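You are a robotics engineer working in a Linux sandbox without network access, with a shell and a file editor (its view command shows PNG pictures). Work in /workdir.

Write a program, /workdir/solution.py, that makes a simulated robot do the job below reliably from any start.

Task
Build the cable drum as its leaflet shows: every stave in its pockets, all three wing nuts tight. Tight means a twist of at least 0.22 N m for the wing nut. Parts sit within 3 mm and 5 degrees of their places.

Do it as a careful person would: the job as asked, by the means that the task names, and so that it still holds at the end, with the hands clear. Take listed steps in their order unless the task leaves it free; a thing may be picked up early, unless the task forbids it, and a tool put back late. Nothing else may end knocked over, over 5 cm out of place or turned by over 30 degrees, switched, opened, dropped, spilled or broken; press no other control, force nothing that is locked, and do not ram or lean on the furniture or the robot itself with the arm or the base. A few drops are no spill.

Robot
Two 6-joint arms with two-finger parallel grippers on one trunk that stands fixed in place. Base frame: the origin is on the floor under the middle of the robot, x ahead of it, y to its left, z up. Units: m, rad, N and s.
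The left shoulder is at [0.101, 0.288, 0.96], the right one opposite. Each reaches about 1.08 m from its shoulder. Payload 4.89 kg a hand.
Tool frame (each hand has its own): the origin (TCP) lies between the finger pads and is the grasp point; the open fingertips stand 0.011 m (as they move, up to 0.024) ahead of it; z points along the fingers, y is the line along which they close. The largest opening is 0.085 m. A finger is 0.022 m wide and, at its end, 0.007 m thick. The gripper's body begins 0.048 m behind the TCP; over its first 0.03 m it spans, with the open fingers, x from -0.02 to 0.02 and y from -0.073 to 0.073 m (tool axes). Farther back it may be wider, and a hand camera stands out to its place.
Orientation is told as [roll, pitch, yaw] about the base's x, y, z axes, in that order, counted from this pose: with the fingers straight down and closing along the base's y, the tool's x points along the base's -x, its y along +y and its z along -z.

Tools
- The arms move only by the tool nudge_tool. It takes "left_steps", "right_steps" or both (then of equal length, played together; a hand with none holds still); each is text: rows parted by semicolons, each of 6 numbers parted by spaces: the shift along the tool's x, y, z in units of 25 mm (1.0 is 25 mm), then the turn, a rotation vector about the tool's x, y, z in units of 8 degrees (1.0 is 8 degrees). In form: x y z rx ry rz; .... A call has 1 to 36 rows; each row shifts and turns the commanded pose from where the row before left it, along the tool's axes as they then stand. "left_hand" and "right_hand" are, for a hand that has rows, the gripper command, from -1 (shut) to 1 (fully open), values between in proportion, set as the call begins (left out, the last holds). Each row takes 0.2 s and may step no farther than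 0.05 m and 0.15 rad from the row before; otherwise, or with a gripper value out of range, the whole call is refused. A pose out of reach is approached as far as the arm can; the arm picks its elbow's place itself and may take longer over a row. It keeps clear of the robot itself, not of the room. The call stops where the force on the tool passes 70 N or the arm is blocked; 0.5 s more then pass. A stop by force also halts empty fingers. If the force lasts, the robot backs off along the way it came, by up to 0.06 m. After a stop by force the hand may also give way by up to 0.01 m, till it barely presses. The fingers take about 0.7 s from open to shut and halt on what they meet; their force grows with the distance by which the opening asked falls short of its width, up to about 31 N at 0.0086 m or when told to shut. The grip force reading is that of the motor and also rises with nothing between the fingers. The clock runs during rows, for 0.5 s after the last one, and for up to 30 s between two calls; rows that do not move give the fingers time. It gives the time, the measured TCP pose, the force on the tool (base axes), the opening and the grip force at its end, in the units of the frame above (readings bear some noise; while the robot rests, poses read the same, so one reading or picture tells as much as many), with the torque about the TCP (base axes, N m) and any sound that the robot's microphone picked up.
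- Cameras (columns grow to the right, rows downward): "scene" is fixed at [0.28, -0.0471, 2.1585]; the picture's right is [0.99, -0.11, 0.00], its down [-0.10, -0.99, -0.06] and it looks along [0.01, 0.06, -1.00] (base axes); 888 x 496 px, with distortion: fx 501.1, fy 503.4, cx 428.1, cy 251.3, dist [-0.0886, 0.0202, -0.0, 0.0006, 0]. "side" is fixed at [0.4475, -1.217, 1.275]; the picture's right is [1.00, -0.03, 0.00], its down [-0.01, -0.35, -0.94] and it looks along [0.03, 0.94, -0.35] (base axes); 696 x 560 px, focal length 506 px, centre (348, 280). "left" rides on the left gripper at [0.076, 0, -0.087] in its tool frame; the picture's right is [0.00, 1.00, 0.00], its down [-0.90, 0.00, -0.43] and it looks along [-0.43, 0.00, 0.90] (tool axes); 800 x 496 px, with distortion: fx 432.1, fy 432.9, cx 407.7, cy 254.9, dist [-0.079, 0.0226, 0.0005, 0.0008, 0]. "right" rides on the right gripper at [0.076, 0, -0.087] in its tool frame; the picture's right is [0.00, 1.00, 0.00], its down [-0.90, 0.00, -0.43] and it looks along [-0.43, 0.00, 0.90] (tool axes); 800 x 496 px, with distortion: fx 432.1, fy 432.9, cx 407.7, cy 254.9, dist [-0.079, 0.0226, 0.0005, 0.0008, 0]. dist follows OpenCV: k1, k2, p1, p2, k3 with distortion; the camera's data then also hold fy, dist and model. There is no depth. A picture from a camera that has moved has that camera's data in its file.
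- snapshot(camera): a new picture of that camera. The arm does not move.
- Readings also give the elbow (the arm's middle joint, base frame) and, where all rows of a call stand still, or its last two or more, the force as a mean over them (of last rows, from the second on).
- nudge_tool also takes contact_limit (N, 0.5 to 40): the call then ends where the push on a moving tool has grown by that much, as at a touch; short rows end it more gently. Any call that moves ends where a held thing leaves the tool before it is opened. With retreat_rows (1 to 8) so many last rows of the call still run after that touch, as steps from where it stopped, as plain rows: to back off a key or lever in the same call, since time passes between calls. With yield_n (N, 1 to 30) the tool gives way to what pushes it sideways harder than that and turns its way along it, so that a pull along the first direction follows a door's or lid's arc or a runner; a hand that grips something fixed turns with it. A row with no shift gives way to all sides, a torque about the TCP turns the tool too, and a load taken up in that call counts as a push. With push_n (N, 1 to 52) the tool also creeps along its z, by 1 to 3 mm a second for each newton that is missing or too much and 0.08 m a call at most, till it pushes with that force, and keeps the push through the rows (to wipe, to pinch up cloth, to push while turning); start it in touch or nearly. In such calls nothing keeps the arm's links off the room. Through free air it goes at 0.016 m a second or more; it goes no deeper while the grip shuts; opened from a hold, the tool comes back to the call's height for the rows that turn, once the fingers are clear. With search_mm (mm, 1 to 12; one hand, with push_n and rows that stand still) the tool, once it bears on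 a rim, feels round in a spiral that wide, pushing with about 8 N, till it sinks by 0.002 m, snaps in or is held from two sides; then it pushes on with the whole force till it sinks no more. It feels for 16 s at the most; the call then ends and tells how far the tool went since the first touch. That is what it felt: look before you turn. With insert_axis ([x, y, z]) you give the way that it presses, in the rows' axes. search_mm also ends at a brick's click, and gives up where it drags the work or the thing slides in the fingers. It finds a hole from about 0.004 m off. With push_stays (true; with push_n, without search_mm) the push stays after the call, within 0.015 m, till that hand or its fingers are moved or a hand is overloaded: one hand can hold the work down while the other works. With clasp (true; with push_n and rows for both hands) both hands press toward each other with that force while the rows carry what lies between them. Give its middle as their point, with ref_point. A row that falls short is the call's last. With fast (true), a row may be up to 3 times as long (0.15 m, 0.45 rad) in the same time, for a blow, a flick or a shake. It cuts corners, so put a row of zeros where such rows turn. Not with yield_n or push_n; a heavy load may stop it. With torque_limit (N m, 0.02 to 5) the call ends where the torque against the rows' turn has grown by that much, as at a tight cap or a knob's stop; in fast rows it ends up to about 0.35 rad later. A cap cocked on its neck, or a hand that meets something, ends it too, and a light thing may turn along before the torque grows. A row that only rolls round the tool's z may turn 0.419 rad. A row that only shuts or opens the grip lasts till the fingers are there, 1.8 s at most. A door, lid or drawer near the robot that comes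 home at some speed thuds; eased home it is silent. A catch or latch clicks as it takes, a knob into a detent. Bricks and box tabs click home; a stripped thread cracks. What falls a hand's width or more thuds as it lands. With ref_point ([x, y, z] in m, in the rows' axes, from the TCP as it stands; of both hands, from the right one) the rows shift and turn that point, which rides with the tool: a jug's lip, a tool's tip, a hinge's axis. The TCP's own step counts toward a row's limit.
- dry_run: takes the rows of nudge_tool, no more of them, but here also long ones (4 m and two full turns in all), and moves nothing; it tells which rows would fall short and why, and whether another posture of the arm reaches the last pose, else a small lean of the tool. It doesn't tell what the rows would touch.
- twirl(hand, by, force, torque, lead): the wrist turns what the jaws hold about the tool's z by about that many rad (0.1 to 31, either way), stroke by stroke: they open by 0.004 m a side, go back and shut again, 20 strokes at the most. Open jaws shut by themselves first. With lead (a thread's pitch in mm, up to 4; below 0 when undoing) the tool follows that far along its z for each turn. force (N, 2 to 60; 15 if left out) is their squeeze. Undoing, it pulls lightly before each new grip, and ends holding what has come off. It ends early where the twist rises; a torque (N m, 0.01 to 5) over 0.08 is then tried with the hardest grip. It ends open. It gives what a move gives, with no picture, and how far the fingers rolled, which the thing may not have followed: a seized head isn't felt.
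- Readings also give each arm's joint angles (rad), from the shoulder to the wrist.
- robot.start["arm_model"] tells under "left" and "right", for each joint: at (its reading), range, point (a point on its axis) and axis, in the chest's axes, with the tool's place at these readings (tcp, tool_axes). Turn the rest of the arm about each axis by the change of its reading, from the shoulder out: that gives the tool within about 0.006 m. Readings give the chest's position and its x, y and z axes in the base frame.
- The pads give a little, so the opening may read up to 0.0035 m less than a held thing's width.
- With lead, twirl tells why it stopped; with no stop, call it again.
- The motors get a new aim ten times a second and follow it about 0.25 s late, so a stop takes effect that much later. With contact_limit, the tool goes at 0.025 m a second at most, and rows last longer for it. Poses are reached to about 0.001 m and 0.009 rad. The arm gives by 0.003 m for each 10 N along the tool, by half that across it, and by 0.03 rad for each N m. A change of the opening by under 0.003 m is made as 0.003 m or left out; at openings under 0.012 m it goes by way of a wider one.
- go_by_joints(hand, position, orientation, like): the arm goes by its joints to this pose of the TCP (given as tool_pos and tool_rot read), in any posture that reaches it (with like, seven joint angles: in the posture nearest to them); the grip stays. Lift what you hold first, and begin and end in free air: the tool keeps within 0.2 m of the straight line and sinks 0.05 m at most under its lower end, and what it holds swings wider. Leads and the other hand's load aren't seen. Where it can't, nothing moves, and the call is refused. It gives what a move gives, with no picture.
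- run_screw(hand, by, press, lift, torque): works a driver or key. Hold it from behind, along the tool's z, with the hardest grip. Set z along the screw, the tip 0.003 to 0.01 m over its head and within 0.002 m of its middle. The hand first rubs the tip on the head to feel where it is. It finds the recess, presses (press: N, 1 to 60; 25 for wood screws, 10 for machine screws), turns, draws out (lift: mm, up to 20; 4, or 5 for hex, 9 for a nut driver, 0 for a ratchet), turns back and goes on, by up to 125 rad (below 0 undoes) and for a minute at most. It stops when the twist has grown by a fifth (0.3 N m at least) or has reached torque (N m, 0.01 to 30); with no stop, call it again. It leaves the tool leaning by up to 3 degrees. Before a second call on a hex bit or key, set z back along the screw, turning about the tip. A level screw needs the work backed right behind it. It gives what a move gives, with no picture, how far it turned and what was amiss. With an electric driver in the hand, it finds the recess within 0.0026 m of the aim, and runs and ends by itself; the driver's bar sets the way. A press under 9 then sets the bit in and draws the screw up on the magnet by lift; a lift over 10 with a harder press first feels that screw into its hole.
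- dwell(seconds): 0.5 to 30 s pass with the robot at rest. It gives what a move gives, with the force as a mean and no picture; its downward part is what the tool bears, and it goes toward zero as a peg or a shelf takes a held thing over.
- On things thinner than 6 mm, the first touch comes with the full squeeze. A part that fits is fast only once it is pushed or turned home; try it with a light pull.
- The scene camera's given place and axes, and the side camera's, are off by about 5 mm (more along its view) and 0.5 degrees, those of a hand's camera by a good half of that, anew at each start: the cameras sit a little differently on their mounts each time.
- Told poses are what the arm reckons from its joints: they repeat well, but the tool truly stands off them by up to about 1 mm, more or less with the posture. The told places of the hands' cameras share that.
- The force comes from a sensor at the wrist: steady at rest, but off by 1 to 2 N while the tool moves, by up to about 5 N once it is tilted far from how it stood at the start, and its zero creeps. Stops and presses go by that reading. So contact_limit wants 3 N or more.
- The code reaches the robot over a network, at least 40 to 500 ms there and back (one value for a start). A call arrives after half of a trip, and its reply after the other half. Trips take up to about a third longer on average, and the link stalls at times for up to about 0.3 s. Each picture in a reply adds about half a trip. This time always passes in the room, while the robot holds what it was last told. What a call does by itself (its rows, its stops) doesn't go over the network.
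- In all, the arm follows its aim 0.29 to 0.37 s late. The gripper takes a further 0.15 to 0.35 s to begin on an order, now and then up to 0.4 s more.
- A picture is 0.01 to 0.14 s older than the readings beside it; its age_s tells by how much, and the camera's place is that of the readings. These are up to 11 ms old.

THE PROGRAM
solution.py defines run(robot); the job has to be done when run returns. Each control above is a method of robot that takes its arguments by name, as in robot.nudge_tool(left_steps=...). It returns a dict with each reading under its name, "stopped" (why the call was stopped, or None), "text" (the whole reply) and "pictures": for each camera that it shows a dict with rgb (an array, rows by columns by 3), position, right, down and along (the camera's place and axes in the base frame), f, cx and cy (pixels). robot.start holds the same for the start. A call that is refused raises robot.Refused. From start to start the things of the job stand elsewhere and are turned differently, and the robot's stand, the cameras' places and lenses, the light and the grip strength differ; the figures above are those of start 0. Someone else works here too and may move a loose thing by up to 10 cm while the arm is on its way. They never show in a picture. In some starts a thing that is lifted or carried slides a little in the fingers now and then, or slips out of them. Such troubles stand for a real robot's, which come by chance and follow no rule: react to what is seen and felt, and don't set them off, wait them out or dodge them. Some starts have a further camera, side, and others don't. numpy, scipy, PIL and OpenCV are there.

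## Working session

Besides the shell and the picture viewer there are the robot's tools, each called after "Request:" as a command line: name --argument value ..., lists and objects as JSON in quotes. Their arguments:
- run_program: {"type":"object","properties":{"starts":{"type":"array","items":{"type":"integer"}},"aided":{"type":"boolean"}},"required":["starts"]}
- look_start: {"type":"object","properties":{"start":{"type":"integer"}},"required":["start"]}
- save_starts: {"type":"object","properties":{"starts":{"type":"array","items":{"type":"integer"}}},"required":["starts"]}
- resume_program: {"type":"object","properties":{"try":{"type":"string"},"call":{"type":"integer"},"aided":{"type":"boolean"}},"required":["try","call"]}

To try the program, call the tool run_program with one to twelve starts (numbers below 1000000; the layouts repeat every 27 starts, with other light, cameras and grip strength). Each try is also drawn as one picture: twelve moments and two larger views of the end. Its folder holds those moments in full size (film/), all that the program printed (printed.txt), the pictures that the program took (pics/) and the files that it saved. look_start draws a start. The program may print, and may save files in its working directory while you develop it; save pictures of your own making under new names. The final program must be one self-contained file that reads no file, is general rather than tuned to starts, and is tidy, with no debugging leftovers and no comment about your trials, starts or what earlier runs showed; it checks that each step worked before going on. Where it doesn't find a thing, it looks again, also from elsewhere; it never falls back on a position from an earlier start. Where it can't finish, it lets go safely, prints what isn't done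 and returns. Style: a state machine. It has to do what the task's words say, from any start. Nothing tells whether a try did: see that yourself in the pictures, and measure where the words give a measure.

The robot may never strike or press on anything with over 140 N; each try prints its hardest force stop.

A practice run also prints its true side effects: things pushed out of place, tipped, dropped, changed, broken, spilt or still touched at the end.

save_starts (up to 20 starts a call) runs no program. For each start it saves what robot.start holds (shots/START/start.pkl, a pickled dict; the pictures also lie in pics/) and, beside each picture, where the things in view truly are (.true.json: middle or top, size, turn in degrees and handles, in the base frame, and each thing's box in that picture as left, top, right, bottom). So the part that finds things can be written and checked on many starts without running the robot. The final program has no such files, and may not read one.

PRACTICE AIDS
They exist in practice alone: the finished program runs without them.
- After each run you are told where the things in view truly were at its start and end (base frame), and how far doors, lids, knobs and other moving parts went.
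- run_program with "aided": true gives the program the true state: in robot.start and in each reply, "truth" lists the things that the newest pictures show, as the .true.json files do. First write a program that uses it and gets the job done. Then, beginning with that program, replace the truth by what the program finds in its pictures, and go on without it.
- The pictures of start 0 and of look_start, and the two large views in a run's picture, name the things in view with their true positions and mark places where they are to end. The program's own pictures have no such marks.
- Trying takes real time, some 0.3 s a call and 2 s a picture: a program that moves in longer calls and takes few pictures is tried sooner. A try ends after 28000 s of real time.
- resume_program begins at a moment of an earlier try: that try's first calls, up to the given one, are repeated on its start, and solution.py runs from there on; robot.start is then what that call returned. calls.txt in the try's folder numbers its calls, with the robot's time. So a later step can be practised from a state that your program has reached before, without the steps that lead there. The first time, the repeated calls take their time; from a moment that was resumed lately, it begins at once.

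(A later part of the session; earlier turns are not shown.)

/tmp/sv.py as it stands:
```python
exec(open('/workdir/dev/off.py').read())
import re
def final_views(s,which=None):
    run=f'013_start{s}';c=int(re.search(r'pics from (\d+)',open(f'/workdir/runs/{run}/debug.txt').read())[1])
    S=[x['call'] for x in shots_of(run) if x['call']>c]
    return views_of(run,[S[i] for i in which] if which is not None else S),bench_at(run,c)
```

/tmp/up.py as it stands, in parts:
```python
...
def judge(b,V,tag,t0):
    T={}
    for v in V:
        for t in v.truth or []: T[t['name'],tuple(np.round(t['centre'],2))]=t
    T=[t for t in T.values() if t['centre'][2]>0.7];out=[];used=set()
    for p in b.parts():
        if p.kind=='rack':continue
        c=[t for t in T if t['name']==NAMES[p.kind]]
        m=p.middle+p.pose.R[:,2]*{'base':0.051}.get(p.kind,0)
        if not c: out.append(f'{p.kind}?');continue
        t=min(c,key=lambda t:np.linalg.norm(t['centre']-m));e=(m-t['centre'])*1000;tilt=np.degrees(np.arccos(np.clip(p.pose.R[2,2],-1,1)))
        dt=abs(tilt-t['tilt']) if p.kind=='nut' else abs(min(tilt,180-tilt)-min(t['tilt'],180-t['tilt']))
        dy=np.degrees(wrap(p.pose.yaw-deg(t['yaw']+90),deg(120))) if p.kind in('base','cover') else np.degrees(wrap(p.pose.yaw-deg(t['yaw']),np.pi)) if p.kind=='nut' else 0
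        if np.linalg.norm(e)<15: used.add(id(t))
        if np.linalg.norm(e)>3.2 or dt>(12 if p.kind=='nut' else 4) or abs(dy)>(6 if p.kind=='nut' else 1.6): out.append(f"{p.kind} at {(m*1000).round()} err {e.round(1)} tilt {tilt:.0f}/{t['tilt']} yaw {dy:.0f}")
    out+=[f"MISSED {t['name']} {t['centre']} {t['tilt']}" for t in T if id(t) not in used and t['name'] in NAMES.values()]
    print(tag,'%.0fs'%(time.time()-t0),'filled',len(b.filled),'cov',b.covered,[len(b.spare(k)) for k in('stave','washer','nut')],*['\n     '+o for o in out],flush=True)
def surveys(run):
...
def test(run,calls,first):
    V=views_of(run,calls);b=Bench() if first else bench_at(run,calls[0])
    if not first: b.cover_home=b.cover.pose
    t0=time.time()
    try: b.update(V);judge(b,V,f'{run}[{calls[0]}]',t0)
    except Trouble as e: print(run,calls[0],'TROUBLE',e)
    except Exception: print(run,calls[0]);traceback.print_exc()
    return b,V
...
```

```bash
cd /workdir && sed -i "s/'cov',b.covered,/'cov',b.covered,b.washered,b.nutted,/; s/if not first: b.cover_home=b.cover.pose/if not first: b.cover_home=b.cover.pose;b.fixtures=(b.clutter>0)\&(PLAN.grown((PLAN.room(b.clutter>0)>0.035).astype(np.uint8),0.06)>0);print('   was',b.washered,b.nutted,b.covered,len(b.filled))/" /tmp/up.py; export OMP_NUM_THREADS=1; (timeout 570 python3 /tmp/up.py 012_start3:later 012_start5:later 012_start11:later 012_start4:later > /tmp/f1.txt 2>&1 &  timeout 570 python3 /tmp/up.py 012_start8:later 012_start10:later 012_start12:later 013_start13 > /tmp/f2.txt 2>&1; wait); cat /tmp/f1.txt /tmp/f2.txt | cut -c1-200
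```

```text
   was set() set() True 9
012_start3[188] 12s filled 9 cov True set() set() [0, 3, 1] 
     stave at [783. -78. 797.] err [-2.6 -1.8 -0.5] tilt 0/0 yaw 0 
     nut at [757. 251. 748.] err [ 85.2 -33.1  -1.9] tilt 90/0 yaw 6 
     MISSED wing nut [0.672, 0.284, 0.75] 0 
     MISSED wing nut [0.867, 0.117, 0.748] 90
   was set() set() True 9
012_start3[206] 11s filled 9 cov True set() set() [0, 3, 2] 
     stave at [783. -78. 797.] err [-2.8 -1.9 -0.5] tilt 0/0 yaw 0 
     nut at [757. 251. 748.] err [ 84.8 -33.   -1.9] tilt 90/0 yaw 7 
     MISSED wing nut [0.672, 0.284, 0.75] 0
   was {0, 1, 2} {0} True 9
012_start3[348] 13s filled 9 cov True {1, 2} {0} [0, 0, 1] 
     base at [745. -13. 806.] err [-2.2 -1.  -0.5] tilt 0/0 yaw -3 
     cover at [745. -13. 854.] err [-2.2 -1.  -0.5] tilt 0/0 yaw -3 
     stave at [686. -60. 797.] err [-3.8  1.7 -0.5] tilt 0/0 yaw 0 
     stave at [730. -87. 797.] err [-4.7  0.1 -0.5] tilt 0/0 yaw 0 
     stave at [781. -79. 797.] err [-4.8 -3.  -0.5] tilt 0/0 yaw 0 
     stave at [815. -40. 797.] err [-2.9 -4.2 -0.5] tilt 0/0 yaw 0 
     stave at [816.  11. 797.] err [ 0.1 -4.7 -0.5] tilt 0/0 yaw 0 
     washer at [753. -63. 858.] err [-3.4 -2.7 -0.5] tilt 0/0 yaw 0 
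     nut at [784.  19. 872.] err [ 0.  -2.5  0. ] tilt 0/0 yaw -42 
     nut at [745. 251. 748.] err [-121.7  133.5   -0.2] tilt 97/90 yaw -26 
     MISSED thick washer [0.784, 0.021, 0.858] 0 
     MISSED wing nut [0.867, 0.117, 0.748] 90
   was {0, 1, 2} {0} True 9
012_start3[366] 7s filled 9 cov True {0, 1, 2} {0} [0, 0, 2] 
     base at [745. -13. 806.] err [-2.3 -0.8 -0.5] tilt 0/0 yaw -2 
     cover at [745. -13. 854.] err [-2.3 -0.8 -0.5] tilt 0/0 yaw -2 
     stave at [732. -87. 797.] err [-3.4  0.  -0.5] tilt 0/0 yaw 0 
     stave at [782. -78. 797.] err [-3.7 -2.  -0.5] tilt 0/0 yaw 0 
     stave at [815. -39. 797.] err [-2.6 -2.6 -0.5] tilt 0/0 yaw 0 
     washer at [753. -62. 858.] err [-2.6 -2.4 -0.5] tilt 0/0 yaw 0 
     nut at [783.  20. 872.] err [-0.8 -1.5  0. ] tilt 0/0 yaw -41 
     nut at [746. 251. 748.] err [-121.   134.3   -0.2] tilt 97/90 yaw -29
   was {0, 1, 2} {0} True 9
012_start3[386] 12s filled 9 cov True {1, 2} {0} [0, 0, 2] 
     base at [744. -13. 806.] err [-2.5 -1.2 -0.5] tilt 0/0 yaw -3 
     cover at [744. -13. 854.] err [-2.5 -1.2 -0.5] tilt 0/0 yaw -3 
     stave at [686. -61. 797.] err [-4.1  1.5 -0.5] tilt 0/0 yaw 0 
     stave at [730. -87. 797.] err [-5.  -0.1 -0.5] tilt 0/0 yaw 0 
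     stave at [781. -79. 797.] err [-5.1 -3.1 -0.5] tilt 0/0 yaw 0 
     stave at [815. -40. 797.] err [-3.3 -4.2 -0.5] tilt 0/0 yaw 0 
     stave at [816.  11. 797.] err [-0.3 -4.7 -0.5] tilt 0/0 yaw 0 
     washer at [752. -63. 858.] err [-3.7 -2.9 -0.5] tilt 0/0 yaw 0 
     nut at [784.  18. 872.] err [-0.4 -2.6  0. ] tilt 0/0 yaw -42 
     nut at [746. 250. 748.] err [-121.   133.4   -0.2] tilt 97/90 yaw -30 
     nut at [789.  29. 864.] err [ 4.7  8.1 -8. ] tilt 0/0 yaw 1 
     MISSED thick washer [0.784, 0.021, 0.858] 0 
     MISSED wing nut [0.867, 0.117, 0.748] 90
   was set() set() False 5
012_start5[184] 10s filled 5 cov False set() set() [4, 3, 3] 
     nut at [707. 331. 748.] err [47.2 55.8  0. ] tilt 90/90 yaw -73
   was set() set() True 9
012_start5[282] 7s filled 9 cov True set() set() [0, 3, 3] 
     nut at [708. 331. 748.] err [47.8 56.   0. ] tilt 90/90 yaw -74
   was set() set() True 9
012_start5[305] 8s filled 9 cov True set() set() [0, 3, 3] 
     nut at [707. 331. 748.] err [47.3 56.1  0. ] tilt 90/90 yaw -74
   was set() set() False 3
012_start11[82] 13s filled 3 cov False set() set() [5, 3, 3] 
     nut at [645. 330. 747.] err [-32.1 -94.4  -0.8] tilt 90/90 yaw -50 
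     nut at [678. 425. 746.] err [ 0.5  0.7 -2.4] tilt 118/90 yaw -1 
     MISSED drum stave [0.876, 0.407, 0.796] 0
   was set() set() False 9
012_start11[259] 9s filled 9 cov False set() set() [0, 3, 3] 
     nut at [645. 330. 747.] err [-31.7 -93.9  -0.8] tilt 90/90 yaw -50
   was {0, 1, 2} {0} True 9
012_start11[446] 8s filled 9 cov True {1, 2} {0} [0, 1, 2] 
     base at [767.  31. 805.] err [-0.6  0.1 -1.4] tilt 0/0 yaw -2 
     cover at [767.  31. 853.] err [ 0.4  0.1 -1.4] tilt 0/0 yaw -2 
     stave at [770. -44. 796.] err [-3.2 -0.2 -1.4] tilt 0/0 yaw 0 
     nut at [817.  41. 871.] err [ 139.7 -383.6  121.1] tilt 0/0 yaw 74
   was set() set() False 0
012_start4[120] 9s filled 0 cov False set() set() [9, 3, 3]
   was set() set() False 1
012_start4[244] 9s filled 1 cov False set() set() [8, 3, 3]
   was set() set() False 0
012_start8[38] 9s filled 0 cov False set() set() [9, 3, 3] 
     nut at [654.  14. 750.] err [ -20.3 -237.4    0.1] tilt 0/0 yaw -3 
     washer at [1051.  292.  744.] err [-2.2 -3.  -0.4] tilt 0/0 yaw 0
   was {0, 1} set() True 9
012_start8[312] 11s filled 9 cov True {0, 1} set() [0, 1, 1] 
     MISSED wing nut [0.674, 0.251, 0.75] 0
   was {0, 1, 2} {0} True 9
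012_start8[419] 12s filled 9 cov True {0, 1, 2} {0} [0, 0, 1] 
     nut at [801.  17. 872.] err [ 127.9 -234.2  122.1] tilt 0/0 yaw -52 
     MISSED wing nut [0.673, 0.251, 0.75] 0
   was {0, 1, 2} {0} True 9
012_start8[437] 11s filled 9 cov True {0, 1, 2} {0} [0, 0, 1] 
     base at [752.   3. 806.] err [ 0.4 -0.3 -0.4] tilt 0/0 yaw 2 
     nut at [800.  18. 872.] err [ 127.2 -232.9  122.1] tilt 0/0 yaw -50 
     MISSED wing nut [0.673, 0.251, 0.75] 0
   was {0, 1, 2} {0, 1} True 9
012_start8[508] 9s filled 9 cov True {2} {0, 1} [0, 2, 1] 
     base at [750.   4. 806.] err [-0.4  0.  -0.4] tilt 0/0 yaw -5 
     cover at [750.   4. 854.] err [-0.4  0.  -0.4] tilt 0/0 yaw -5 
     stave at [814.  44. 797.] err [ 3.5 -5.1 -0.4] tilt 0/0 yaw 0 
     stave at [773.  76. 797.] err [ 6.  -1.4 -0.4] tilt 0/0 yaw 0 
     stave at [721.  74. 797.] err [ 5.5  2.9 -0.4] tilt 0/0 yaw 0 
     stave at [683.  39. 797.] err [ 2.2  5.5 -0.4] tilt 0/0 yaw 0 
     stave at [676. -12. 797.] err [-1.1  5.5 -0.4] tilt 0/0 yaw 0 
     stave at [703. -55. 797.] err [-4.8  2.8 -0.4] tilt 0/0 yaw 0 
     stave at [752. -71. 797.] err [-5.9 -0.2 -0.4] tilt 0/0 yaw 0 
     stave at [800. -52. 797.] err [-4.1 -4.  -0.4] tilt 0/0 yaw 0 
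     stave at [824.  -7. 797.] err [-0.8 -5.5 -0.4] tilt 0/0 yaw 0 
     washer at [734. -44. 858.] err [-4.   0.2 -0.4] tilt 0/0 yaw 0 
     nut at [799.  14. 872.] err [ 85.8 -24.6   0.1] tilt 0/0 yaw 32 
     nut at [716.  41. 872.] err [3.  2.5 0.1] tilt 0/0 yaw 32
   was set() set() False 0
012_start10[30] 9s filled 0 cov False set() set() [9, 3, 3] 
     nut at [947. 387. 748.] err [227.2  46.   -0.4] tilt 90/90 yaw 12
   was {0, 1, 2} set() True 9
012_start10[257] 7s filled 9 cov True {0, 1, 2} set() [0, 0, 3] 
     nut at [946. 386. 748.] err [225.8  45.   -0.4] tilt 90/90 yaw 14 
     nut at [636. 260. 747.] err [0.6 0.1 0.2] tilt 97/119 yaw -4
   was {0, 1, 2} {0} True 9
012_start10[349] 12s filled 9 cov True {1, 2} {0} [0, 0, 2] 
     base at [752.  -3. 805.] err [ 0.2  0.3 -1. ] tilt 0/0 yaw -2 
     cover at [752.  -3. 853.] err [-0.8  0.3 -1. ] tilt 0/0 yaw -2 
     nut at [752.  48. 872.] err [ 0.9  0.6 -0.5] tilt 0/0 yaw 86 
     nut at [948. 387. 748.] err [227.8  46.3  -0.4] tilt 90/90 yaw 11 
     MISSED thick washer [0.751, 0.048, 0.858] 0
   was {0, 1, 2} {0} True 9
012_start10[367] 12s filled 9 cov True {1, 2} {0} [0, 0, 2] 
     nut at [751.  48. 872.] err [ 0.   0.6 -0.5] tilt 0/0 yaw 87 
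     nut at [947. 386. 748.] err [227.3  45.   -0.4] tilt 90/90 yaw 11 
     MISSED thick washer [0.751, 0.048, 0.858] 0
   was {0, 1, 2} {0} True 9
012_start10[385] 8s filled 9 cov True {0, 1, 2} {0} [0, 0, 2] 
     nut at [752.  48. 872.] err [ 0.8  0.6 -0.5] tilt 0/0 yaw 87 
     nut at [947. 387. 748.] err [227.4  46.2  -0.4] tilt 90/90 yaw 11
   was set() set() False 1
012_start12[120] 12s filled 1 cov False set() set() [7, 3, 3] 
     nut at [755. 444. 748.] err [104.5 211.   -1.9] tilt 90/0 yaw -71 
     MISSED drum stave [0.875, 0.407, 0.796] 0
   was set() set() False 5
012_start12[249] 8s filled 5 cov False set() set() [4, 3, 3] 
     nut at [755. 445. 748.] err [104.7 211.6  -1.9] tilt 90/0 yaw -71
013_start13[3] 8s filled 0 cov False set() set() [9, 3, 3] 
     nut at [782.  93. 748.] err [129.1 -39.8  -0.1] tilt 90/90 yaw -63
   was set() set() False 0
013_start13[66] 11s filled 0 cov False set() set() [9, 3, 3] 
     nut at [636. 326. 746.] err [ 1.   0.2 -1.8] tilt 118/90 yaw -0 
     nut at [651. 249. 747.] err [ 4.  72.3 -2.5] tilt 97/0 yaw 14
   was set() set() False 0
013_start13[84] 10s filled 0 cov False set() set() [9, 3, 3] 
     nut at [650. 250. 747.] err [ 3.  73.4 -2.5] tilt 97/0 yaw 15
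   was set() set() False 2
013_start13[161] 21s filled 2 cov False set() set() [7, 3, 2] 
     nut at [ 679. -124.  747.] err [ 1.4  0.8 -3.5] tilt 97/72 yaw -5 
     nut at [650. 251. 747.] err [-220.6  -11.5  -22.5] tilt 97/90 yaw -81 
     MISSED wing nut [0.871, 0.262, 0.77] 90
   was set() set() False 2
013_start13[177] 26s filled 2 cov False set() set() [7, 2, 1] 
     nut at [651. 249. 747.] err [-219.7  -13.   -22.5] tilt 97/90 yaw -83 
     MISSED thick washer [0.853, 0.25, 0.766] 0 
     MISSED wing nut [0.871, 0.262, 0.77] 90 
     MISSED wing nut [0.678, -0.125, 0.751] 72
```

```bash
cd /workdir && wc -l src/* dev/*.py && cat src/a_geom.py src/b_vision.py
```

```text
   222 src/a_geom.py
   345 src/b_vision.py
   301 src/c_bench.py
   222 src/d_world.py
   253 src/e_plan.py
   165 src/f_arm.py
   448 src/g_job.py
     8 dev/around.py
    73 dev/base.py
     7 dev/build.py
    18 dev/calls.py
     2 dev/cfg.py
    29 dev/e7.py
    35 dev/e8.py
    10 dev/e9.py
    71 dev/fake.py
    88 dev/harness.py
    43 dev/holds.py
   158 dev/lib.py
    14 dev/mont.py
    70 dev/off.py
     2 dev/sub.py
    28 dev/vis0.py
    43 dev/vis1.py
    45 dev/x_drops.py
  2700 total
"""Build the cable drum: base flange, nine staves, top flange, three washers, three wing nuts."""
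import copy
import functools
import itertools
from collections import namedtuple
from enum import Enum, auto

import cv2
import numpy as np
from scipy.spatial import ConvexHull
from scipy.spatial.transform import Rotation

deg = np.radians
ORIGIN = np.zeros(3)
EX, EY, EZ = np.eye(3)
LEVEL = EX + EY


class Trouble(Exception):
    """A step went wrong; the message says how."""


# ---------------------------------------------------------------- the kit (m)
FLANGE_R, FLANGE_T, AXLE_R = 0.125, 0.015, 0.0128
POCKET_R, POCKET_L, POCKET_W, POCKET_D = 0.0753, 0.047, 0.0129, 0.008
BOLT_CIRCLE, BOLT_R, TIP_R, BOLT_H, HOLE_R, PITCH = 0.0503, 0.004, 0.003, 0.117, 0.0049, 0.00125
BUSH_R, BUSH_BORE, BUSH_H = 0.020, 0.013, 0.016
STAVE_W, STAVE_T, STAVE_L, BEVEL, BEVEL_L = 0.046, 0.012, 0.100, 0.0019, 0.003
RACK_STEP, RACK_HALF, RACK_H, RACK_FLOOR = (0.072, 0.055), (0.105, 0.071), 0.021, 0.006
WASHER_R, WASHER_T, WASHER_BORE = 0.014, 0.008, 0.0045
NUT_SPAN, NUT_R, NUT_H, NUT_WIDEST, WING_T = 0.038, 0.008, 0.021, 0.0145, 0.0044
COVER_H = STAVE_L - 2 * POCKET_D + FLANGE_T     # top face of the top flange over that of the base
BOLT_OUT = BOLT_H - COVER_H                     # how far the bolts stand out of the top flange


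# ---------------------------------------------------------------- poses
def rot(v):
    return Rotation.from_rotvec(v).as_matrix()


def rx(a):
    return rot(EX * a)


def ry(a):
    return rot(EY * a)


def rz(a):
    return rot(EZ * a)


def wrap(a, period=2 * np.pi):
    return (a + period / 2) % period - period / 2


def unit(v):
    return v / np.linalg.norm(v, axis=-1, keepdims=True)


def heading(v):
    return np.arctan2(v[1], v[0])


def outward(a):
    return np.array([np.cos(a), np.sin(a), 0.0])


def angles(n):
    return np.arange(n) * 2 * np.pi / n


def ring(n):
    return np.array([outward(a) for a in angles(n)])


def apart(a, b):
    """Distance over the ground."""
    return np.linalg.norm(np.asarray(a)[..., :2] - np.asarray(b)[..., :2], axis=-1)


def swing(a, b):
    """Rotation vector of the shortest turn from direction a to direction b."""
    axis = np.cross(a, b)
    s = np.linalg.norm(axis)
    return np.zeros(3) if s < 1e-9 else axis / s * np.arctan2(s, a @ b)


def box(xs, ys, zs):
    return np.array([[x, y, z] for x in xs for y in ys for z in zs], float)


def cylinder(radius, low, high, centre=ORIGIN, n=24):
    return np.r_[ring(n) * radius + EZ * low, ring(n) * radius + EZ * high] + centre


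class Pose:
    def __init__(self, p=(0, 0, 0), R=None):
        self.p = np.array(p, float)
        self.R = np.eye(3) if R is None else R

    def __matmul__(self, other):
        return Pose(self.p + self.R @ other.p, self.R @ other.R)

    def __call__(self, points):
        return np.asarray(points, float) @ self.R.T + self.p

    def inv(self):
        return Pose(-self.R.T @ self.p, self.R.T)

    def moved(self, shift):
        return Pose(self.p + shift, self.R)

    def at_height(self, z):
        return Pose([self.p[0], self.p[1], z], self.R)

    def raised(self, by):
        return self.moved(EZ * by)

    def spun(self, angle):
        return Pose(self.p, self.R @ rz(angle))

    def nudged(self, twist):
        return self @ Pose(twist[:3], rot(twist[3:]))

    def angle_to(self, other):
        return Rotation.from_matrix(self.R.T @ other.R).magnitude()

    @property
    def yaw(self):
        return heading(self.R[:, 0])

    @property
    def lean(self):
        """Angle of the z axis to the vertical, whichever way it points."""
        return np.arccos(min(1.0, abs(self.R[2, 2])))


# A flange's pose: the middle of its top face, with x toward a bolt or a bolt hole.
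BOLTS = ring(3) * BOLT_CIRCLE
POCKETS = [Pose(outward(a) * POCKET_R + EZ * (STAVE_L / 2 - POCKET_D), rz(a + np.pi / 2)) for a in angles(9) + deg(20)]
SLOTS = [Pose([i * RACK_STEP[0], j * RACK_STEP[1], RACK_FLOOR + STAVE_L / 2]) for j in (-1, 0, 1) for i in (-1, 0, 1)]


# ---------------------------------------------------------------- the robot
DOWN = np.diag([-1.0, 1.0, -1.0])
MIRROR = {"right": np.eye(3), "left": np.diag([1.0, -1.0, 1.0])}
ARM_BASE = np.array([0.06, -0.42, 0.96])        # of the right arm; the left one mirrors it
SIDE, WRIST, HAND = 0.134, 0.100, 0.242
STRETCH, ROLL_LIMIT = 0.808, 2.95
OPEN, FINGER_HALF = 0.085, 0.011
CAMERA = Pose([0.076, 0, -0.087], ry(-np.arctan2(0.4306, 0.9025)) @ rz(np.pi / 2))


def facing(yaw=0.0, tilt=0.0):
    """Fingers down, then tilted toward the heading yaw; the camera rides on the side away from it."""
    return rz(yaw) @ ry(-tilt) @ DOWN


def fingertip(width):
    """How far the fingertips stand ahead of the TCP at this opening."""
    return np.sqrt(0.05715 ** 2 - (width / 2 - 0.0056) ** 2) - 0.0322


def finger_solids(width):
    """Pads, fingers and links as convex solids in the tool frame."""
    half, tip = width / 2, fingertip(width)
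    solids = []
    for s in (1, -1):
        solids += [box((-FINGER_HALF, FINGER_HALF), (s * half, s * (half + 0.0068)), (tip - 0.038, tip)),
                   np.r_[box((-0.008, 0.008), (s * (half + 0.005), s * (half + 0.012)), (tip - 0.009,)),
                         box((-0.014, 0.014), (s * (half + 0.003), s * (half + 0.022)), (tip - 0.052, tip - 0.036))],
                   np.r_[box((-0.02, 0.02), (s * (half + 0.002), s * (half + 0.022)), (tip - 0.055, tip - 0.043)),
                         box((-0.014, 0.014), (s * 0.03, s * (0.052 + half / 2)), (-0.065,))]]
    return solids


BODY = [box((-0.02, 0.02), (-0.073, 0.073), (-0.078, -0.048)), box((-0.055, 0.045), (-0.045, 0.045), (-0.16, -0.078)),
        CAMERA(box((-0.024, 0.024), (-0.024, 0.024), (-0.03, 0.003))), box((-0.05, 0.05), (-0.05, 0.05), (-0.3, -0.16))]

Posture = namedtuple("Posture", "stretch pitch bend roll wrists")


def posture(side, pose):
    """Elbow-up inverse kinematics, as far as planning needs it."""
    flip = MIRROR[side]
    R = flip @ pose.R @ flip
    outer = flip @ pose.p - HAND * R[:, 2]
    w = outer - ARM_BASE
    pan = heading(w) - np.arcsin(min(1.0, SIDE / np.hypot(w[0], w[1])))
    ahead, across = outward(pan), outward(pan + np.pi / 2)
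    bend = np.arccos(np.clip(R[:, 2] @ across, -1, 1))
    dip = np.arctan2(-R[:, 2] @ ahead, -R[2, 2])
    link = ahead * np.cos(dip) - EZ * np.sin(dip)
    inner = outer - WRIST * link
    stretch = np.hypot((inner - ARM_BASE) @ ahead, inner[2] - ARM_BASE[2])
    roll = np.arctan2(R[:, 1] @ link, -R[:, 0] @ link) * flip[1, 1]
    return Posture(stretch, dip, bend, roll, np.array([outer, inner, inner - SIDE * across]) @ flip)


def reachable(side, pose):
    q = posture(side, pose)
    return 0.3 < q.stretch < STRETCH and abs(q.roll) < ROLL_LIMIT and 0.45 < q.bend < 2.7 and -1.2 < q.pitch < 0.9


def drawn_in(side, pose):
    """The pose, drawn toward the arm's base as far as its reach demands."""
    inward = unit((MIRROR[side] @ ARM_BASE - pose.p) * LEVEL)
    for _ in range(5):
        excess = posture(side, pose).stretch - STRETCH
        if excess < 0:
            break
        pose = pose.moved(inward * (excess + 0.001))
    return pose


def distance_from(side, points):
    return apart(points, MIRROR[side] @ ARM_BASE)


def sides_by_distance(point):
    return sorted(MIRROR, key=lambda side: distance_from(side, point))


# ---------------------------------------------------------------- pictures
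MAT = np.array([0.63, 1.0, 0.83])               # colour of the bench mat once a camera's cast is taken out
CHANNELS = {"red": (1, 0, 0),                   # wood against the mat and against holes
            "bare": (1, -MAT[0], 0),            # anything but the mat
            "warm": (0.5, 0.5, -(1 + MAT[0]) / (2 * MAT[2])),       # wood and brass against the mat
            "brass": (0.3, 0.3, -1)}            # brass and staves against the flanges


class View:
    """One picture of a hand camera, with the camera's pose in the base frame."""

    def __init__(self, picture, tool=Pose(), mount=CAMERA, width=OPEN, balance=(1, 1, 1)):
        self.rgb = cv2.GaussianBlur(picture["rgb"] * np.array(balance, np.float32), (0, 0), 0.7)
        self.focal = np.array([picture["f"], picture.get("fy", picture["f"])], float)
        self.centre = np.array([picture["cx"], picture["cy"]], float)
        self.dist = np.array(picture.get("dist", np.zeros(5)), float)
        self.tool, self.camera = tool, tool @ mount
        self.images = {name: self.rgb @ np.array(weights, np.float32) for name, weights in CHANNELS.items()}
        light = cv2.GaussianBlur(self.rgb.max(2), (0, 0), 0.8) + 6
        bare, warm = (cv2.GaussianBlur(self.images[name], (0, 0), 0.8) / light for name in ("bare", "warm"))
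        red, _, blue = cv2.split(cv2.GaussianBlur(self.rgb, (0, 0), 0.8))
        amber = np.clip(14 * (0.52 - blue / (red + 1)), -1, 1)      # staves and nuts are more amber than the flanges
        masks = {"is_warm": warm > 0.2, "is_grey": (bare > 0.13) & (warm <= 0.2), "is_mat": (bare <= 0.13) & (warm <= 0.2),
                 "is_amber": (warm > 0.2) & (amber > 0.3), "is_wood": (warm > 0.2) & (amber <= 0.3)}
        self.images.update({name: mask.astype(np.float32) for name, mask in masks.items()}, colour=self.rgb, amber=amber,
                           steel=100 * self.rgb.min(2) / (light + 2))
        self.shown = 1 - self.fill([tool(s) for s in finger_solids(width)], 1)
        self.shown[:3], self.shown[-3:], self.shown[:, :3], self.shown[:, -3:] = 0, 0, 0, 0

    def project(self, points):
        q = (np.asarray(points) - self.camera.p) @ self.camera.R
        depth = np.maximum(q[..., 2], 1e-3)
        x, y = np.clip(q[..., 0] / depth, -3, 3), np.clip(q[..., 1] / depth, -3, 3)
        r = x * x + y * y
        k1, k2, p1, p2, k3 = self.dist
        gain = 1 + r * (k1 + r * (k2 + r * k3))
        return np.stack([x * gain + 2 * p1 * x * y + p2 * (r + 2 * x * x),
                         y * gain + p1 * (r + 2 * y * y) + 2 * p2 * x * y], -1) * self.focal + self.centre

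    @staticmethod
    def sample(image, pixels):
        grid = np.asarray(pixels, np.float32)
        flat = grid.reshape(-1, grid.shape[-2], 2)
        values = cv2.remap(image, flat[..., 0], flat[..., 1], cv2.INTER_LINEAR, borderValue=0)
        return values.reshape(grid.shape[:-1] + image.shape[2:])

    def fill(self, solids, grow):
        """Mask of convex solids, given by their corners in the base frame."""
        mask = np.zeros(self.rgb.shape[:2], np.uint8)
        for corners in solids:
            hull = cv2.convexHull(np.round(self.project(corners) * 8).astype(np.int32))
            cv2.fillConvexPoly(mask, hull, 1, shift=3)
        return cv2.dilate(mask, np.ones((2 * grow + 1,) * 2, np.uint8)).astype(np.float32)

    def behind(self, solids, grow=2):
        """The same view without what these solids hide."""
        view = copy.copy(self)
        view.shown = self.shown * (1 - self.fill(solids, grow))
        return view


def gather(views, points, *names):
    """The mean of each named image at these points over the views that show them, and how many views do."""
    sums = np.zeros((len(names) + 1,) + np.shape(points)[:-1], np.float32)
    for view in views:
        pixels = view.project(points)
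        shown = view.sample(view.shown, pixels) > 0.99
        sums += np.array([view.sample(view.images[name], pixels) for name in names] + [shown]) * shown
    return (*(sums[:-1] / np.maximum(sums[-1], 1)), sums[-1])


def share(views, points, name):
    """The mean of an image over the points of each set, as far as they are shown."""
    values, count = gather(views, points, name)
    return (values * count).sum(-1) / np.maximum(count.sum(-1), 1)


# ---------------------------------------------------------------- shapes
def line(a, b, count, bright, margin=0.08):
    """Points of an edge, each with the edge's direction and the way to its brighter side."""
    a, b = np.array(a, float), np.array(b, float)
    return np.array([[a + (b - a) * t, unit(b - a), bright] for t in np.linspace(margin, 1 - margin, count)])


def circle(centre, radius, count, bright):
    return np.array([[centre + e * radius, np.cross(EZ, e), bright * e] for e in ring(count)])


def rectangle(pose, half_x, half_y, counts, bright):
    edges = []
    for s in (1, -1):
        edges.append(line(pose((-half_x, s * half_y, 0)), pose((half_x, s * half_y, 0)), counts[0], s * bright * pose.R[:, 1]))
        edges.append(line(pose((s * half_x, -half_y, 0)), pose((s * half_x, half_y, 0)), counts[1], s * bright * pose.R[:, 0], 0.25))
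    return np.concatenate(edges)


class Drawing:
    """A part known by fixed edges, which show in one channel."""

    def __init__(self, channel, edges):
        self.channel, self.fixed = channel, np.concatenate(edges)

    def edges(self, view, pose):
        return self.fixed


class Outline:
    """A part known by the outline of a few convex pieces."""

    def __init__(self, channel, pieces):
        self.channel, self.pieces = channel, pieces

    def edges(self, view, pose):
        eye = pose.inv()(view.camera.p)
        flats = [view.project(pose(p)).astype(np.float32) for p in self.pieces]
        orders = [cv2.convexHull(f, returnPoints=False).ravel() for f in flats]
        found = []
        for k, (piece, flat, order) in enumerate(zip(self.pieces, flats, orders)):
            others = [f[o] for j, (f, o) in enumerate(zip(flats, orders)) if j != k]
            for i, j in zip(order, np.roll(order, -1)):
                count = int(min(16, np.ceil(np.linalg.norm(flat[j] - flat[i]) / 4 - 0.3)))
                if count < 1:
                    continue
                along = unit(piece[j] - piece[i])
                inward = unit(np.cross(along, piece[i] - eye))
                inward *= np.sign(inward @ (piece.mean(0) - piece[i]))
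                for t in (np.arange(count) + 0.5) / count:
                    pixel = tuple(map(float, flat[i] + (flat[j] - flat[i]) * t))
                    if all(cv2.pointPolygonTest(o, pixel, True) < -2 for o in others):
                        found.append([piece[i] + (piece[j] - piece[i]) * t, along, inward])
        return np.array(found).reshape(-1, 3, 3)


class Block:
    """A convex part known by all the edges that face the camera."""

    def __init__(self, corners):
        hull = ConvexHull(corners)
        self.channel = "colour"
        self.creases = [(*corners[np.intersect1d(hull.simplices[i], hull.simplices[j])], hull.equations[[i, j]])
                        for i, near in enumerate(hull.neighbors) for j in near
                        if i < j and hull.equations[i, :3] @ hull.equations[j, :3] < 0.999]

    def edges(self, view, pose):
        eye, found = pose.inv()(view.camera.p), [np.zeros((0, 3, 3))]
        for a, b, planes in self.creases:
            count = int(min(12, np.linalg.norm(np.subtract(*view.project(pose([a, b])))) / 4))
            if count > 2 and (planes @ np.r_[eye, 1] > 0.001).any():
                found.append(line(a, b, count, unit(np.cross(b - a, a - eye))))
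        return np.concatenate(found)


def finger_edges():
    """The light strip on each open finger and the far edges of its pad, in the tool frame."""
    half, tip, root = 0.0426, 0.011, -0.0265
    edges = []
    for s in (1, -1):
        inner, outer = s * (half + 0.00144), s * (half + 0.0065)
        edges += [line((FINGER_HALF, inner, root), (FINGER_HALF, inner, tip - 0.002), 14, s * EY),
                  line((FINGER_HALF, outer, root), (FINGER_HALF, outer, tip - 0.002), 14, -s * EY),
                  line((FINGER_HALF, inner, root), (FINGER_HALF, outer, root), 7, EZ, 0.2),
                  line((-FINGER_HALF, s * half, root), (-FINGER_HALF, s * half, tip - 0.002), 14, EX),
                  line((-0.008, s * half, tip), (0.008, s * half, tip), 7, EZ)]
    return edges


def nut_pieces():
    """Origin in the middle of the base, z up the bore, x along the wings."""
    wing = np.array([[7.1, 3.0], [14.9, 7.4], [19.0, 14.3], [18.1, 20.1], [12.2, 21.2], [5.2, 10.0]]) / 1000
    hub = np.r_[ring(16) * 0.0086, ring(16) * 0.0072 + EZ * 0.0102]
    return [hub] + [np.array([[s * u, v, h] for u, h in wing for v in (-0.0022, 0.0022)]) for s in (1, -1)]


def stave_corners():
    """Origin in the middle, x along the width, y through the thickness, z along the length."""
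    w, t, h = STAVE_W / 2, STAVE_T / 2, STAVE_L / 2
    return np.r_[box((-w, w), (-t, t), (BEVEL_L - h, h - BEVEL_L)), box((BEVEL - w, w - BEVEL), (BEVEL - t, t - BEVEL), (-h, h))]


PIECES = {"stave": [stave_corners()], "nut": nut_pieces(), "washer": [cylinder(WASHER_R, 0, WASHER_T)],
          "cover": [cylinder(FLANGE_R, -FLANGE_T, 0, n=48), cylinder(BUSH_R, 0, BUSH_H)],
          "base": [cylinder(FLANGE_R, -FLANGE_T, 0, n=48)] + [cylinder(BOLT_R, 0, BOLT_H, b, 8) for b in BOLTS],
          "rack": [box((-RACK_HALF[0], RACK_HALF[0]), (-RACK_HALF[1], RACK_HALF[1]), (0, RACK_H))]}

FINGERS = Drawing("colour", finger_edges())
RIM = Drawing("red", [circle(ORIGIN, FLANGE_R, 90, -1)])
POCKET_RING = Drawing("red", [rectangle(p.at_height(0), POCKET_L / 2, POCKET_W / 2, (8, 3), 1) for p in POCKETS])
BASE = Drawing("red", [RIM.fixed, POCKET_RING.fixed, circle(ORIGIN, AXLE_R, 20, 1)])
COVER = Drawing("red", [RIM.fixed] + [circle(b, HOLE_R, 20, 1) for b in BOLTS])
BOLT_END = Outline("steel", [np.r_[cylinder(BOLT_R, 0, BOLT_OUT - 0.003), ring(24) * TIP_R + EZ * BOLT_OUT]])
BOLT_ENDS = Outline("steel", [BOLT_END.pieces[0] + b + EZ * COVER_H for b in BOLTS])
RACK = Outline("bare", PIECES["rack"])
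RACKED = Drawing("red", [rectangle(s.raised(STAVE_L / 2), (STAVE_W - BEVEL) / 2, (STAVE_T - BEVEL) / 2, (6, 2), -1) for s in SLOTS]
                 + [rectangle(s.at_height(RACK_H), POCKET_L / 2, POCKET_W / 2, (6, 2), 1) for s in SLOTS])
WASHER = Drawing("steel", [circle(EZ * WASHER_T, WASHER_R - 0.0002, 48, -1), circle(EZ * WASHER_T, WASHER_BORE, 20, 1)])
NUT = Outline("brass", PIECES["nut"])
STAVE = Outline("brass", PIECES["stave"])
STAVE_CLOSE = Block(stave_corners())


# ---------------------------------------------------------------- fitting shapes to pictures
def seek(view, shape, pose, reach):
    """Look across each of the shape's edges for the strongest step in the picture."""
    edges = shape.edges(view, pose)
    if len(edges):
        edges = edges[view.sample(view.shown, view.project(pose(edges[:, 0]))) > 0.99]
    if not len(edges):
        return np.zeros((0, 3)), np.zeros((0, 2)), np.zeros((0, 2)), 0
    pixels = view.project(pose(edges[:, 0]))
    along = unit(view.project(pose(edges[:, 0] + 1e-4 * edges[:, 1])) - pixels)
    normal = along[:, ::-1] * (1, -1)
    side = ((view.project(pose(edges[:, 0] + 1e-4 * edges[:, 2])) - pixels) * normal).sum(1)
    normal[side < 0] *= -1
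    steps = np.arange(-reach - 1.5, reach + 1.6, 0.5)
    lines = pixels[:, None] + steps[None, :, None] * normal[:, None]
    profile = np.mean([view.sample(view.images[shape.channel], lines + k * along[:, None]) for k in (-1.2, 0, 1.2)], axis=0)
    slope = profile[:, 2:] - profile[:, :-2]
    if slope.ndim == 3:
        slope = np.linalg.norm(slope, axis=2)
    rows, peak = np.arange(len(slope)), slope[:, 1:-1].argmax(1) + 1
    before, top, after = slope[rows, peak - 1], slope[rows, peak], slope[rows, peak + 1]
    offset = steps[peak + 1] + 0.25 * (before - after) / np.minimum(before - 2 * top + after, -1e-6)
    good = (top > 2.5) & (top >= before) & (top >= after)
    return edges[good, 0], (pixels + normal * offset[:, None])[good], normal[good], len(edges)


Fit = namedtuple("Fit", "pose support count")
ON_PLANE = np.array([0.004, 0.004, 0, 0, 0, 0.05])


def fit(views, shape, pose, slack, reaches=(6, 3, 2), frame=None):
    """Move the shape onto the edges seen. slack: how far it may shift and turn along the frame's axes (0: not)."""
    slack = np.array(slack, float)
    free = np.eye(6)[slack > 0] * slack[slack > 0, None]
    x = np.zeros(len(free))
    frame = frame or pose
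    within = frame.inv() @ pose

    def posed(x):
        return frame.nudged(x @ free) @ within

    def misses(x):
        now = posed(x)
        return np.concatenate([((v.project(now(p)) - q) * n).sum(1) for v, (p, q, n, _) in zip(views, seen)])

    for reach in reaches:
        seen = [seek(v, shape, posed(x), reach) for v in views]
        for scale in (reach / 2, reach / 3, reach / 4, reach / 4):
            r = misses(x)
            J = np.array([(misses(x + 1e-3 * e) - r) * 1e3 for e in np.eye(len(x))]).T
            weight = 0.5 / (1 + (r / scale) ** 2)
            x = x - np.linalg.solve(J.T @ (J * weight[:, None]) + np.eye(len(x)), J.T @ (r * weight) + x)
    count = int((np.abs(misses(x)) < 0.9).sum())
    return Fit(posed(x), count / max(1, sum(s[3] for s in seen)), count)


def best_fit(fits):
    return max(fits, key=lambda f: f.count * f.support)


def in_colour(shape):
    """The same shape, sought by any step in colour: sharper, but only for a close start."""
    shape = copy.copy(shape)
    shape.channel = "colour"
    return shape


def track(views, shape, pose, slack, frame=None):
    """A fit from a start that is a few pixels off at the most."""
    rough = fit(views, shape, pose, slack, (5, 3), frame)
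    return fit(views, in_colour(shape), rough.pose, np.array(slack) / 2, (2,), rough.pose @ pose.inv() @ (frame or pose))


def best_guess(views, shape, guesses, step, limit=25):
    """The pose under which the two sides of the shape's edges differ most."""
    frames = np.array([np.r_[g.R.T, [g.p]] for g in guesses])
    score = np.zeros(len(guesses))
    for view in views:
        edges = shape.edges(view, guesses[len(guesses) // 2])
        if len(edges):
            sides = [view.project(np.c_[edges[:, 0] + s * edges[:, 2], np.ones(len(edges))] @ frames) for s in (step, -step)]
            bright, dark = (view.sample(view.images[shape.channel], pixels) for pixels in sides)
            contrast = np.linalg.norm(bright - dark, axis=2) if bright.ndim == 3 else bright - dark
            shown = np.minimum(*(view.sample(view.shown, pixels) for pixels in sides)) > 0.99
            score += (np.clip(contrast, -limit / 4, limit) * shown).sum(1)
    return guesses[score.argmax()]


def around(pose, *spans, frame=None):
    """Poses on a grid about this one; a span is (axis of the frame, 0 to 5; reach; step)."""
    frame = frame or pose
    within = frame.inv() @ pose
    twists = np.zeros((1, 6))
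    for axis, reach, step in spans:
        count = round(reach / step)
        twists = (twists[:, None] + np.outer(np.arange(-count, count + 1) * step, np.eye(6)[axis])).reshape(-1, 6)
    turns = Rotation.from_rotvec(twists[:, 3:]).as_matrix()
    return [frame @ Pose(t[:3], R) @ within for t, R in zip(twists, turns)]


def placed(p, R, points):
    """The points under each of many poses, which are given as an array of places and an array of turns."""
    return points @ R.transpose(0, 2, 1) + p[:, None]


def evolve(score, p, R, shift, turn, flock=200, brood=12):
    """Random search: the best poses of each region are shaken ever more gently. Gives (score, pose), the best first."""
    rng, value = np.random.default_rng(0), score(p, R)
    order = np.argsort(-value)
    regions = np.round(np.c_[p / (3 * shift), np.abs(R[:, 2]) / (3 * turn)])
    order = order[np.sort(np.unique(regions[order], axis=0, return_index=True)[1])]
    for scale in np.geomspace(1, 0.06, 30):
        order = order[:int(flock * max(scale, 0.3))]
        p, R, value = p[order], R[order], value[order]
        ps = np.repeat(p, brood, 0) + rng.normal(0, shift * scale, (len(p) * brood, 3))
        Rs = Rotation.from_rotvec(rng.normal(0, turn * scale, ps.shape)).as_matrix() @ np.repeat(R, brood, 0)
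        values = score(ps, Rs)
        best = values.reshape(-1, brood).argmax(1) + np.arange(len(p)) * brood
        better = values[best] > value
        p[better], R[better], value[better] = ps[best[better]], Rs[best[better]], values[best[better]]
        order = np.argsort(-value)
    return [(value[i], Pose(p[i], R[i])) for i in order]


def find_mount(pictures):
    """Where the camera truly sits on its hand, from the open fingers in its pictures."""
    views = [View(p) for p in pictures]
    for view in views:
        view.shown = np.ones_like(view.shown)
        view.images["light"] = 60 * np.log(view.rgb.min(2) + 10)
    strips = Drawing("light", [FINGERS.fixed[FINGERS.fixed[:, 0, 0] == FINGER_HALF]])
    shifts = around(Pose(), (0, 0.009, 0.0006), (1, 0.009, 0.0006), (2, 0.009, 0.0015))
    slack = [0.005] * 3 + [0.004] * 3
    rough = fit(views, FINGERS, best_guess(views, strips, shifts, 0.0008), slack, (4, 2)).pose
    found = max((fit(views, FINGERS, pose, slack, (3, 2, 2)) for pose in around(rough, (2, 0.009, 0.0015))), key=lambda f: f.count)
    return found.pose.inv() @ CAMERA if found.support > 0.8 else None


def find_balance(pictures):
    """Gains that give the bench mat its true colour in this camera's pictures."""
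    rgb = np.concatenate([cv2.blur(v.rgb, (7, 7))[v.shown > 0] for v in map(View, pictures)])
    mat = rgb[(rgb[:, 0] < 0.75 * rgb[:, 1]) & (rgb[:, 2] < 1.05 * rgb[:, 1]) & (rgb[:, 1] > 25)]
    return MAT / np.median(mat / mat[:, 1:2], axis=0) if len(mat) > 20000 else None
```

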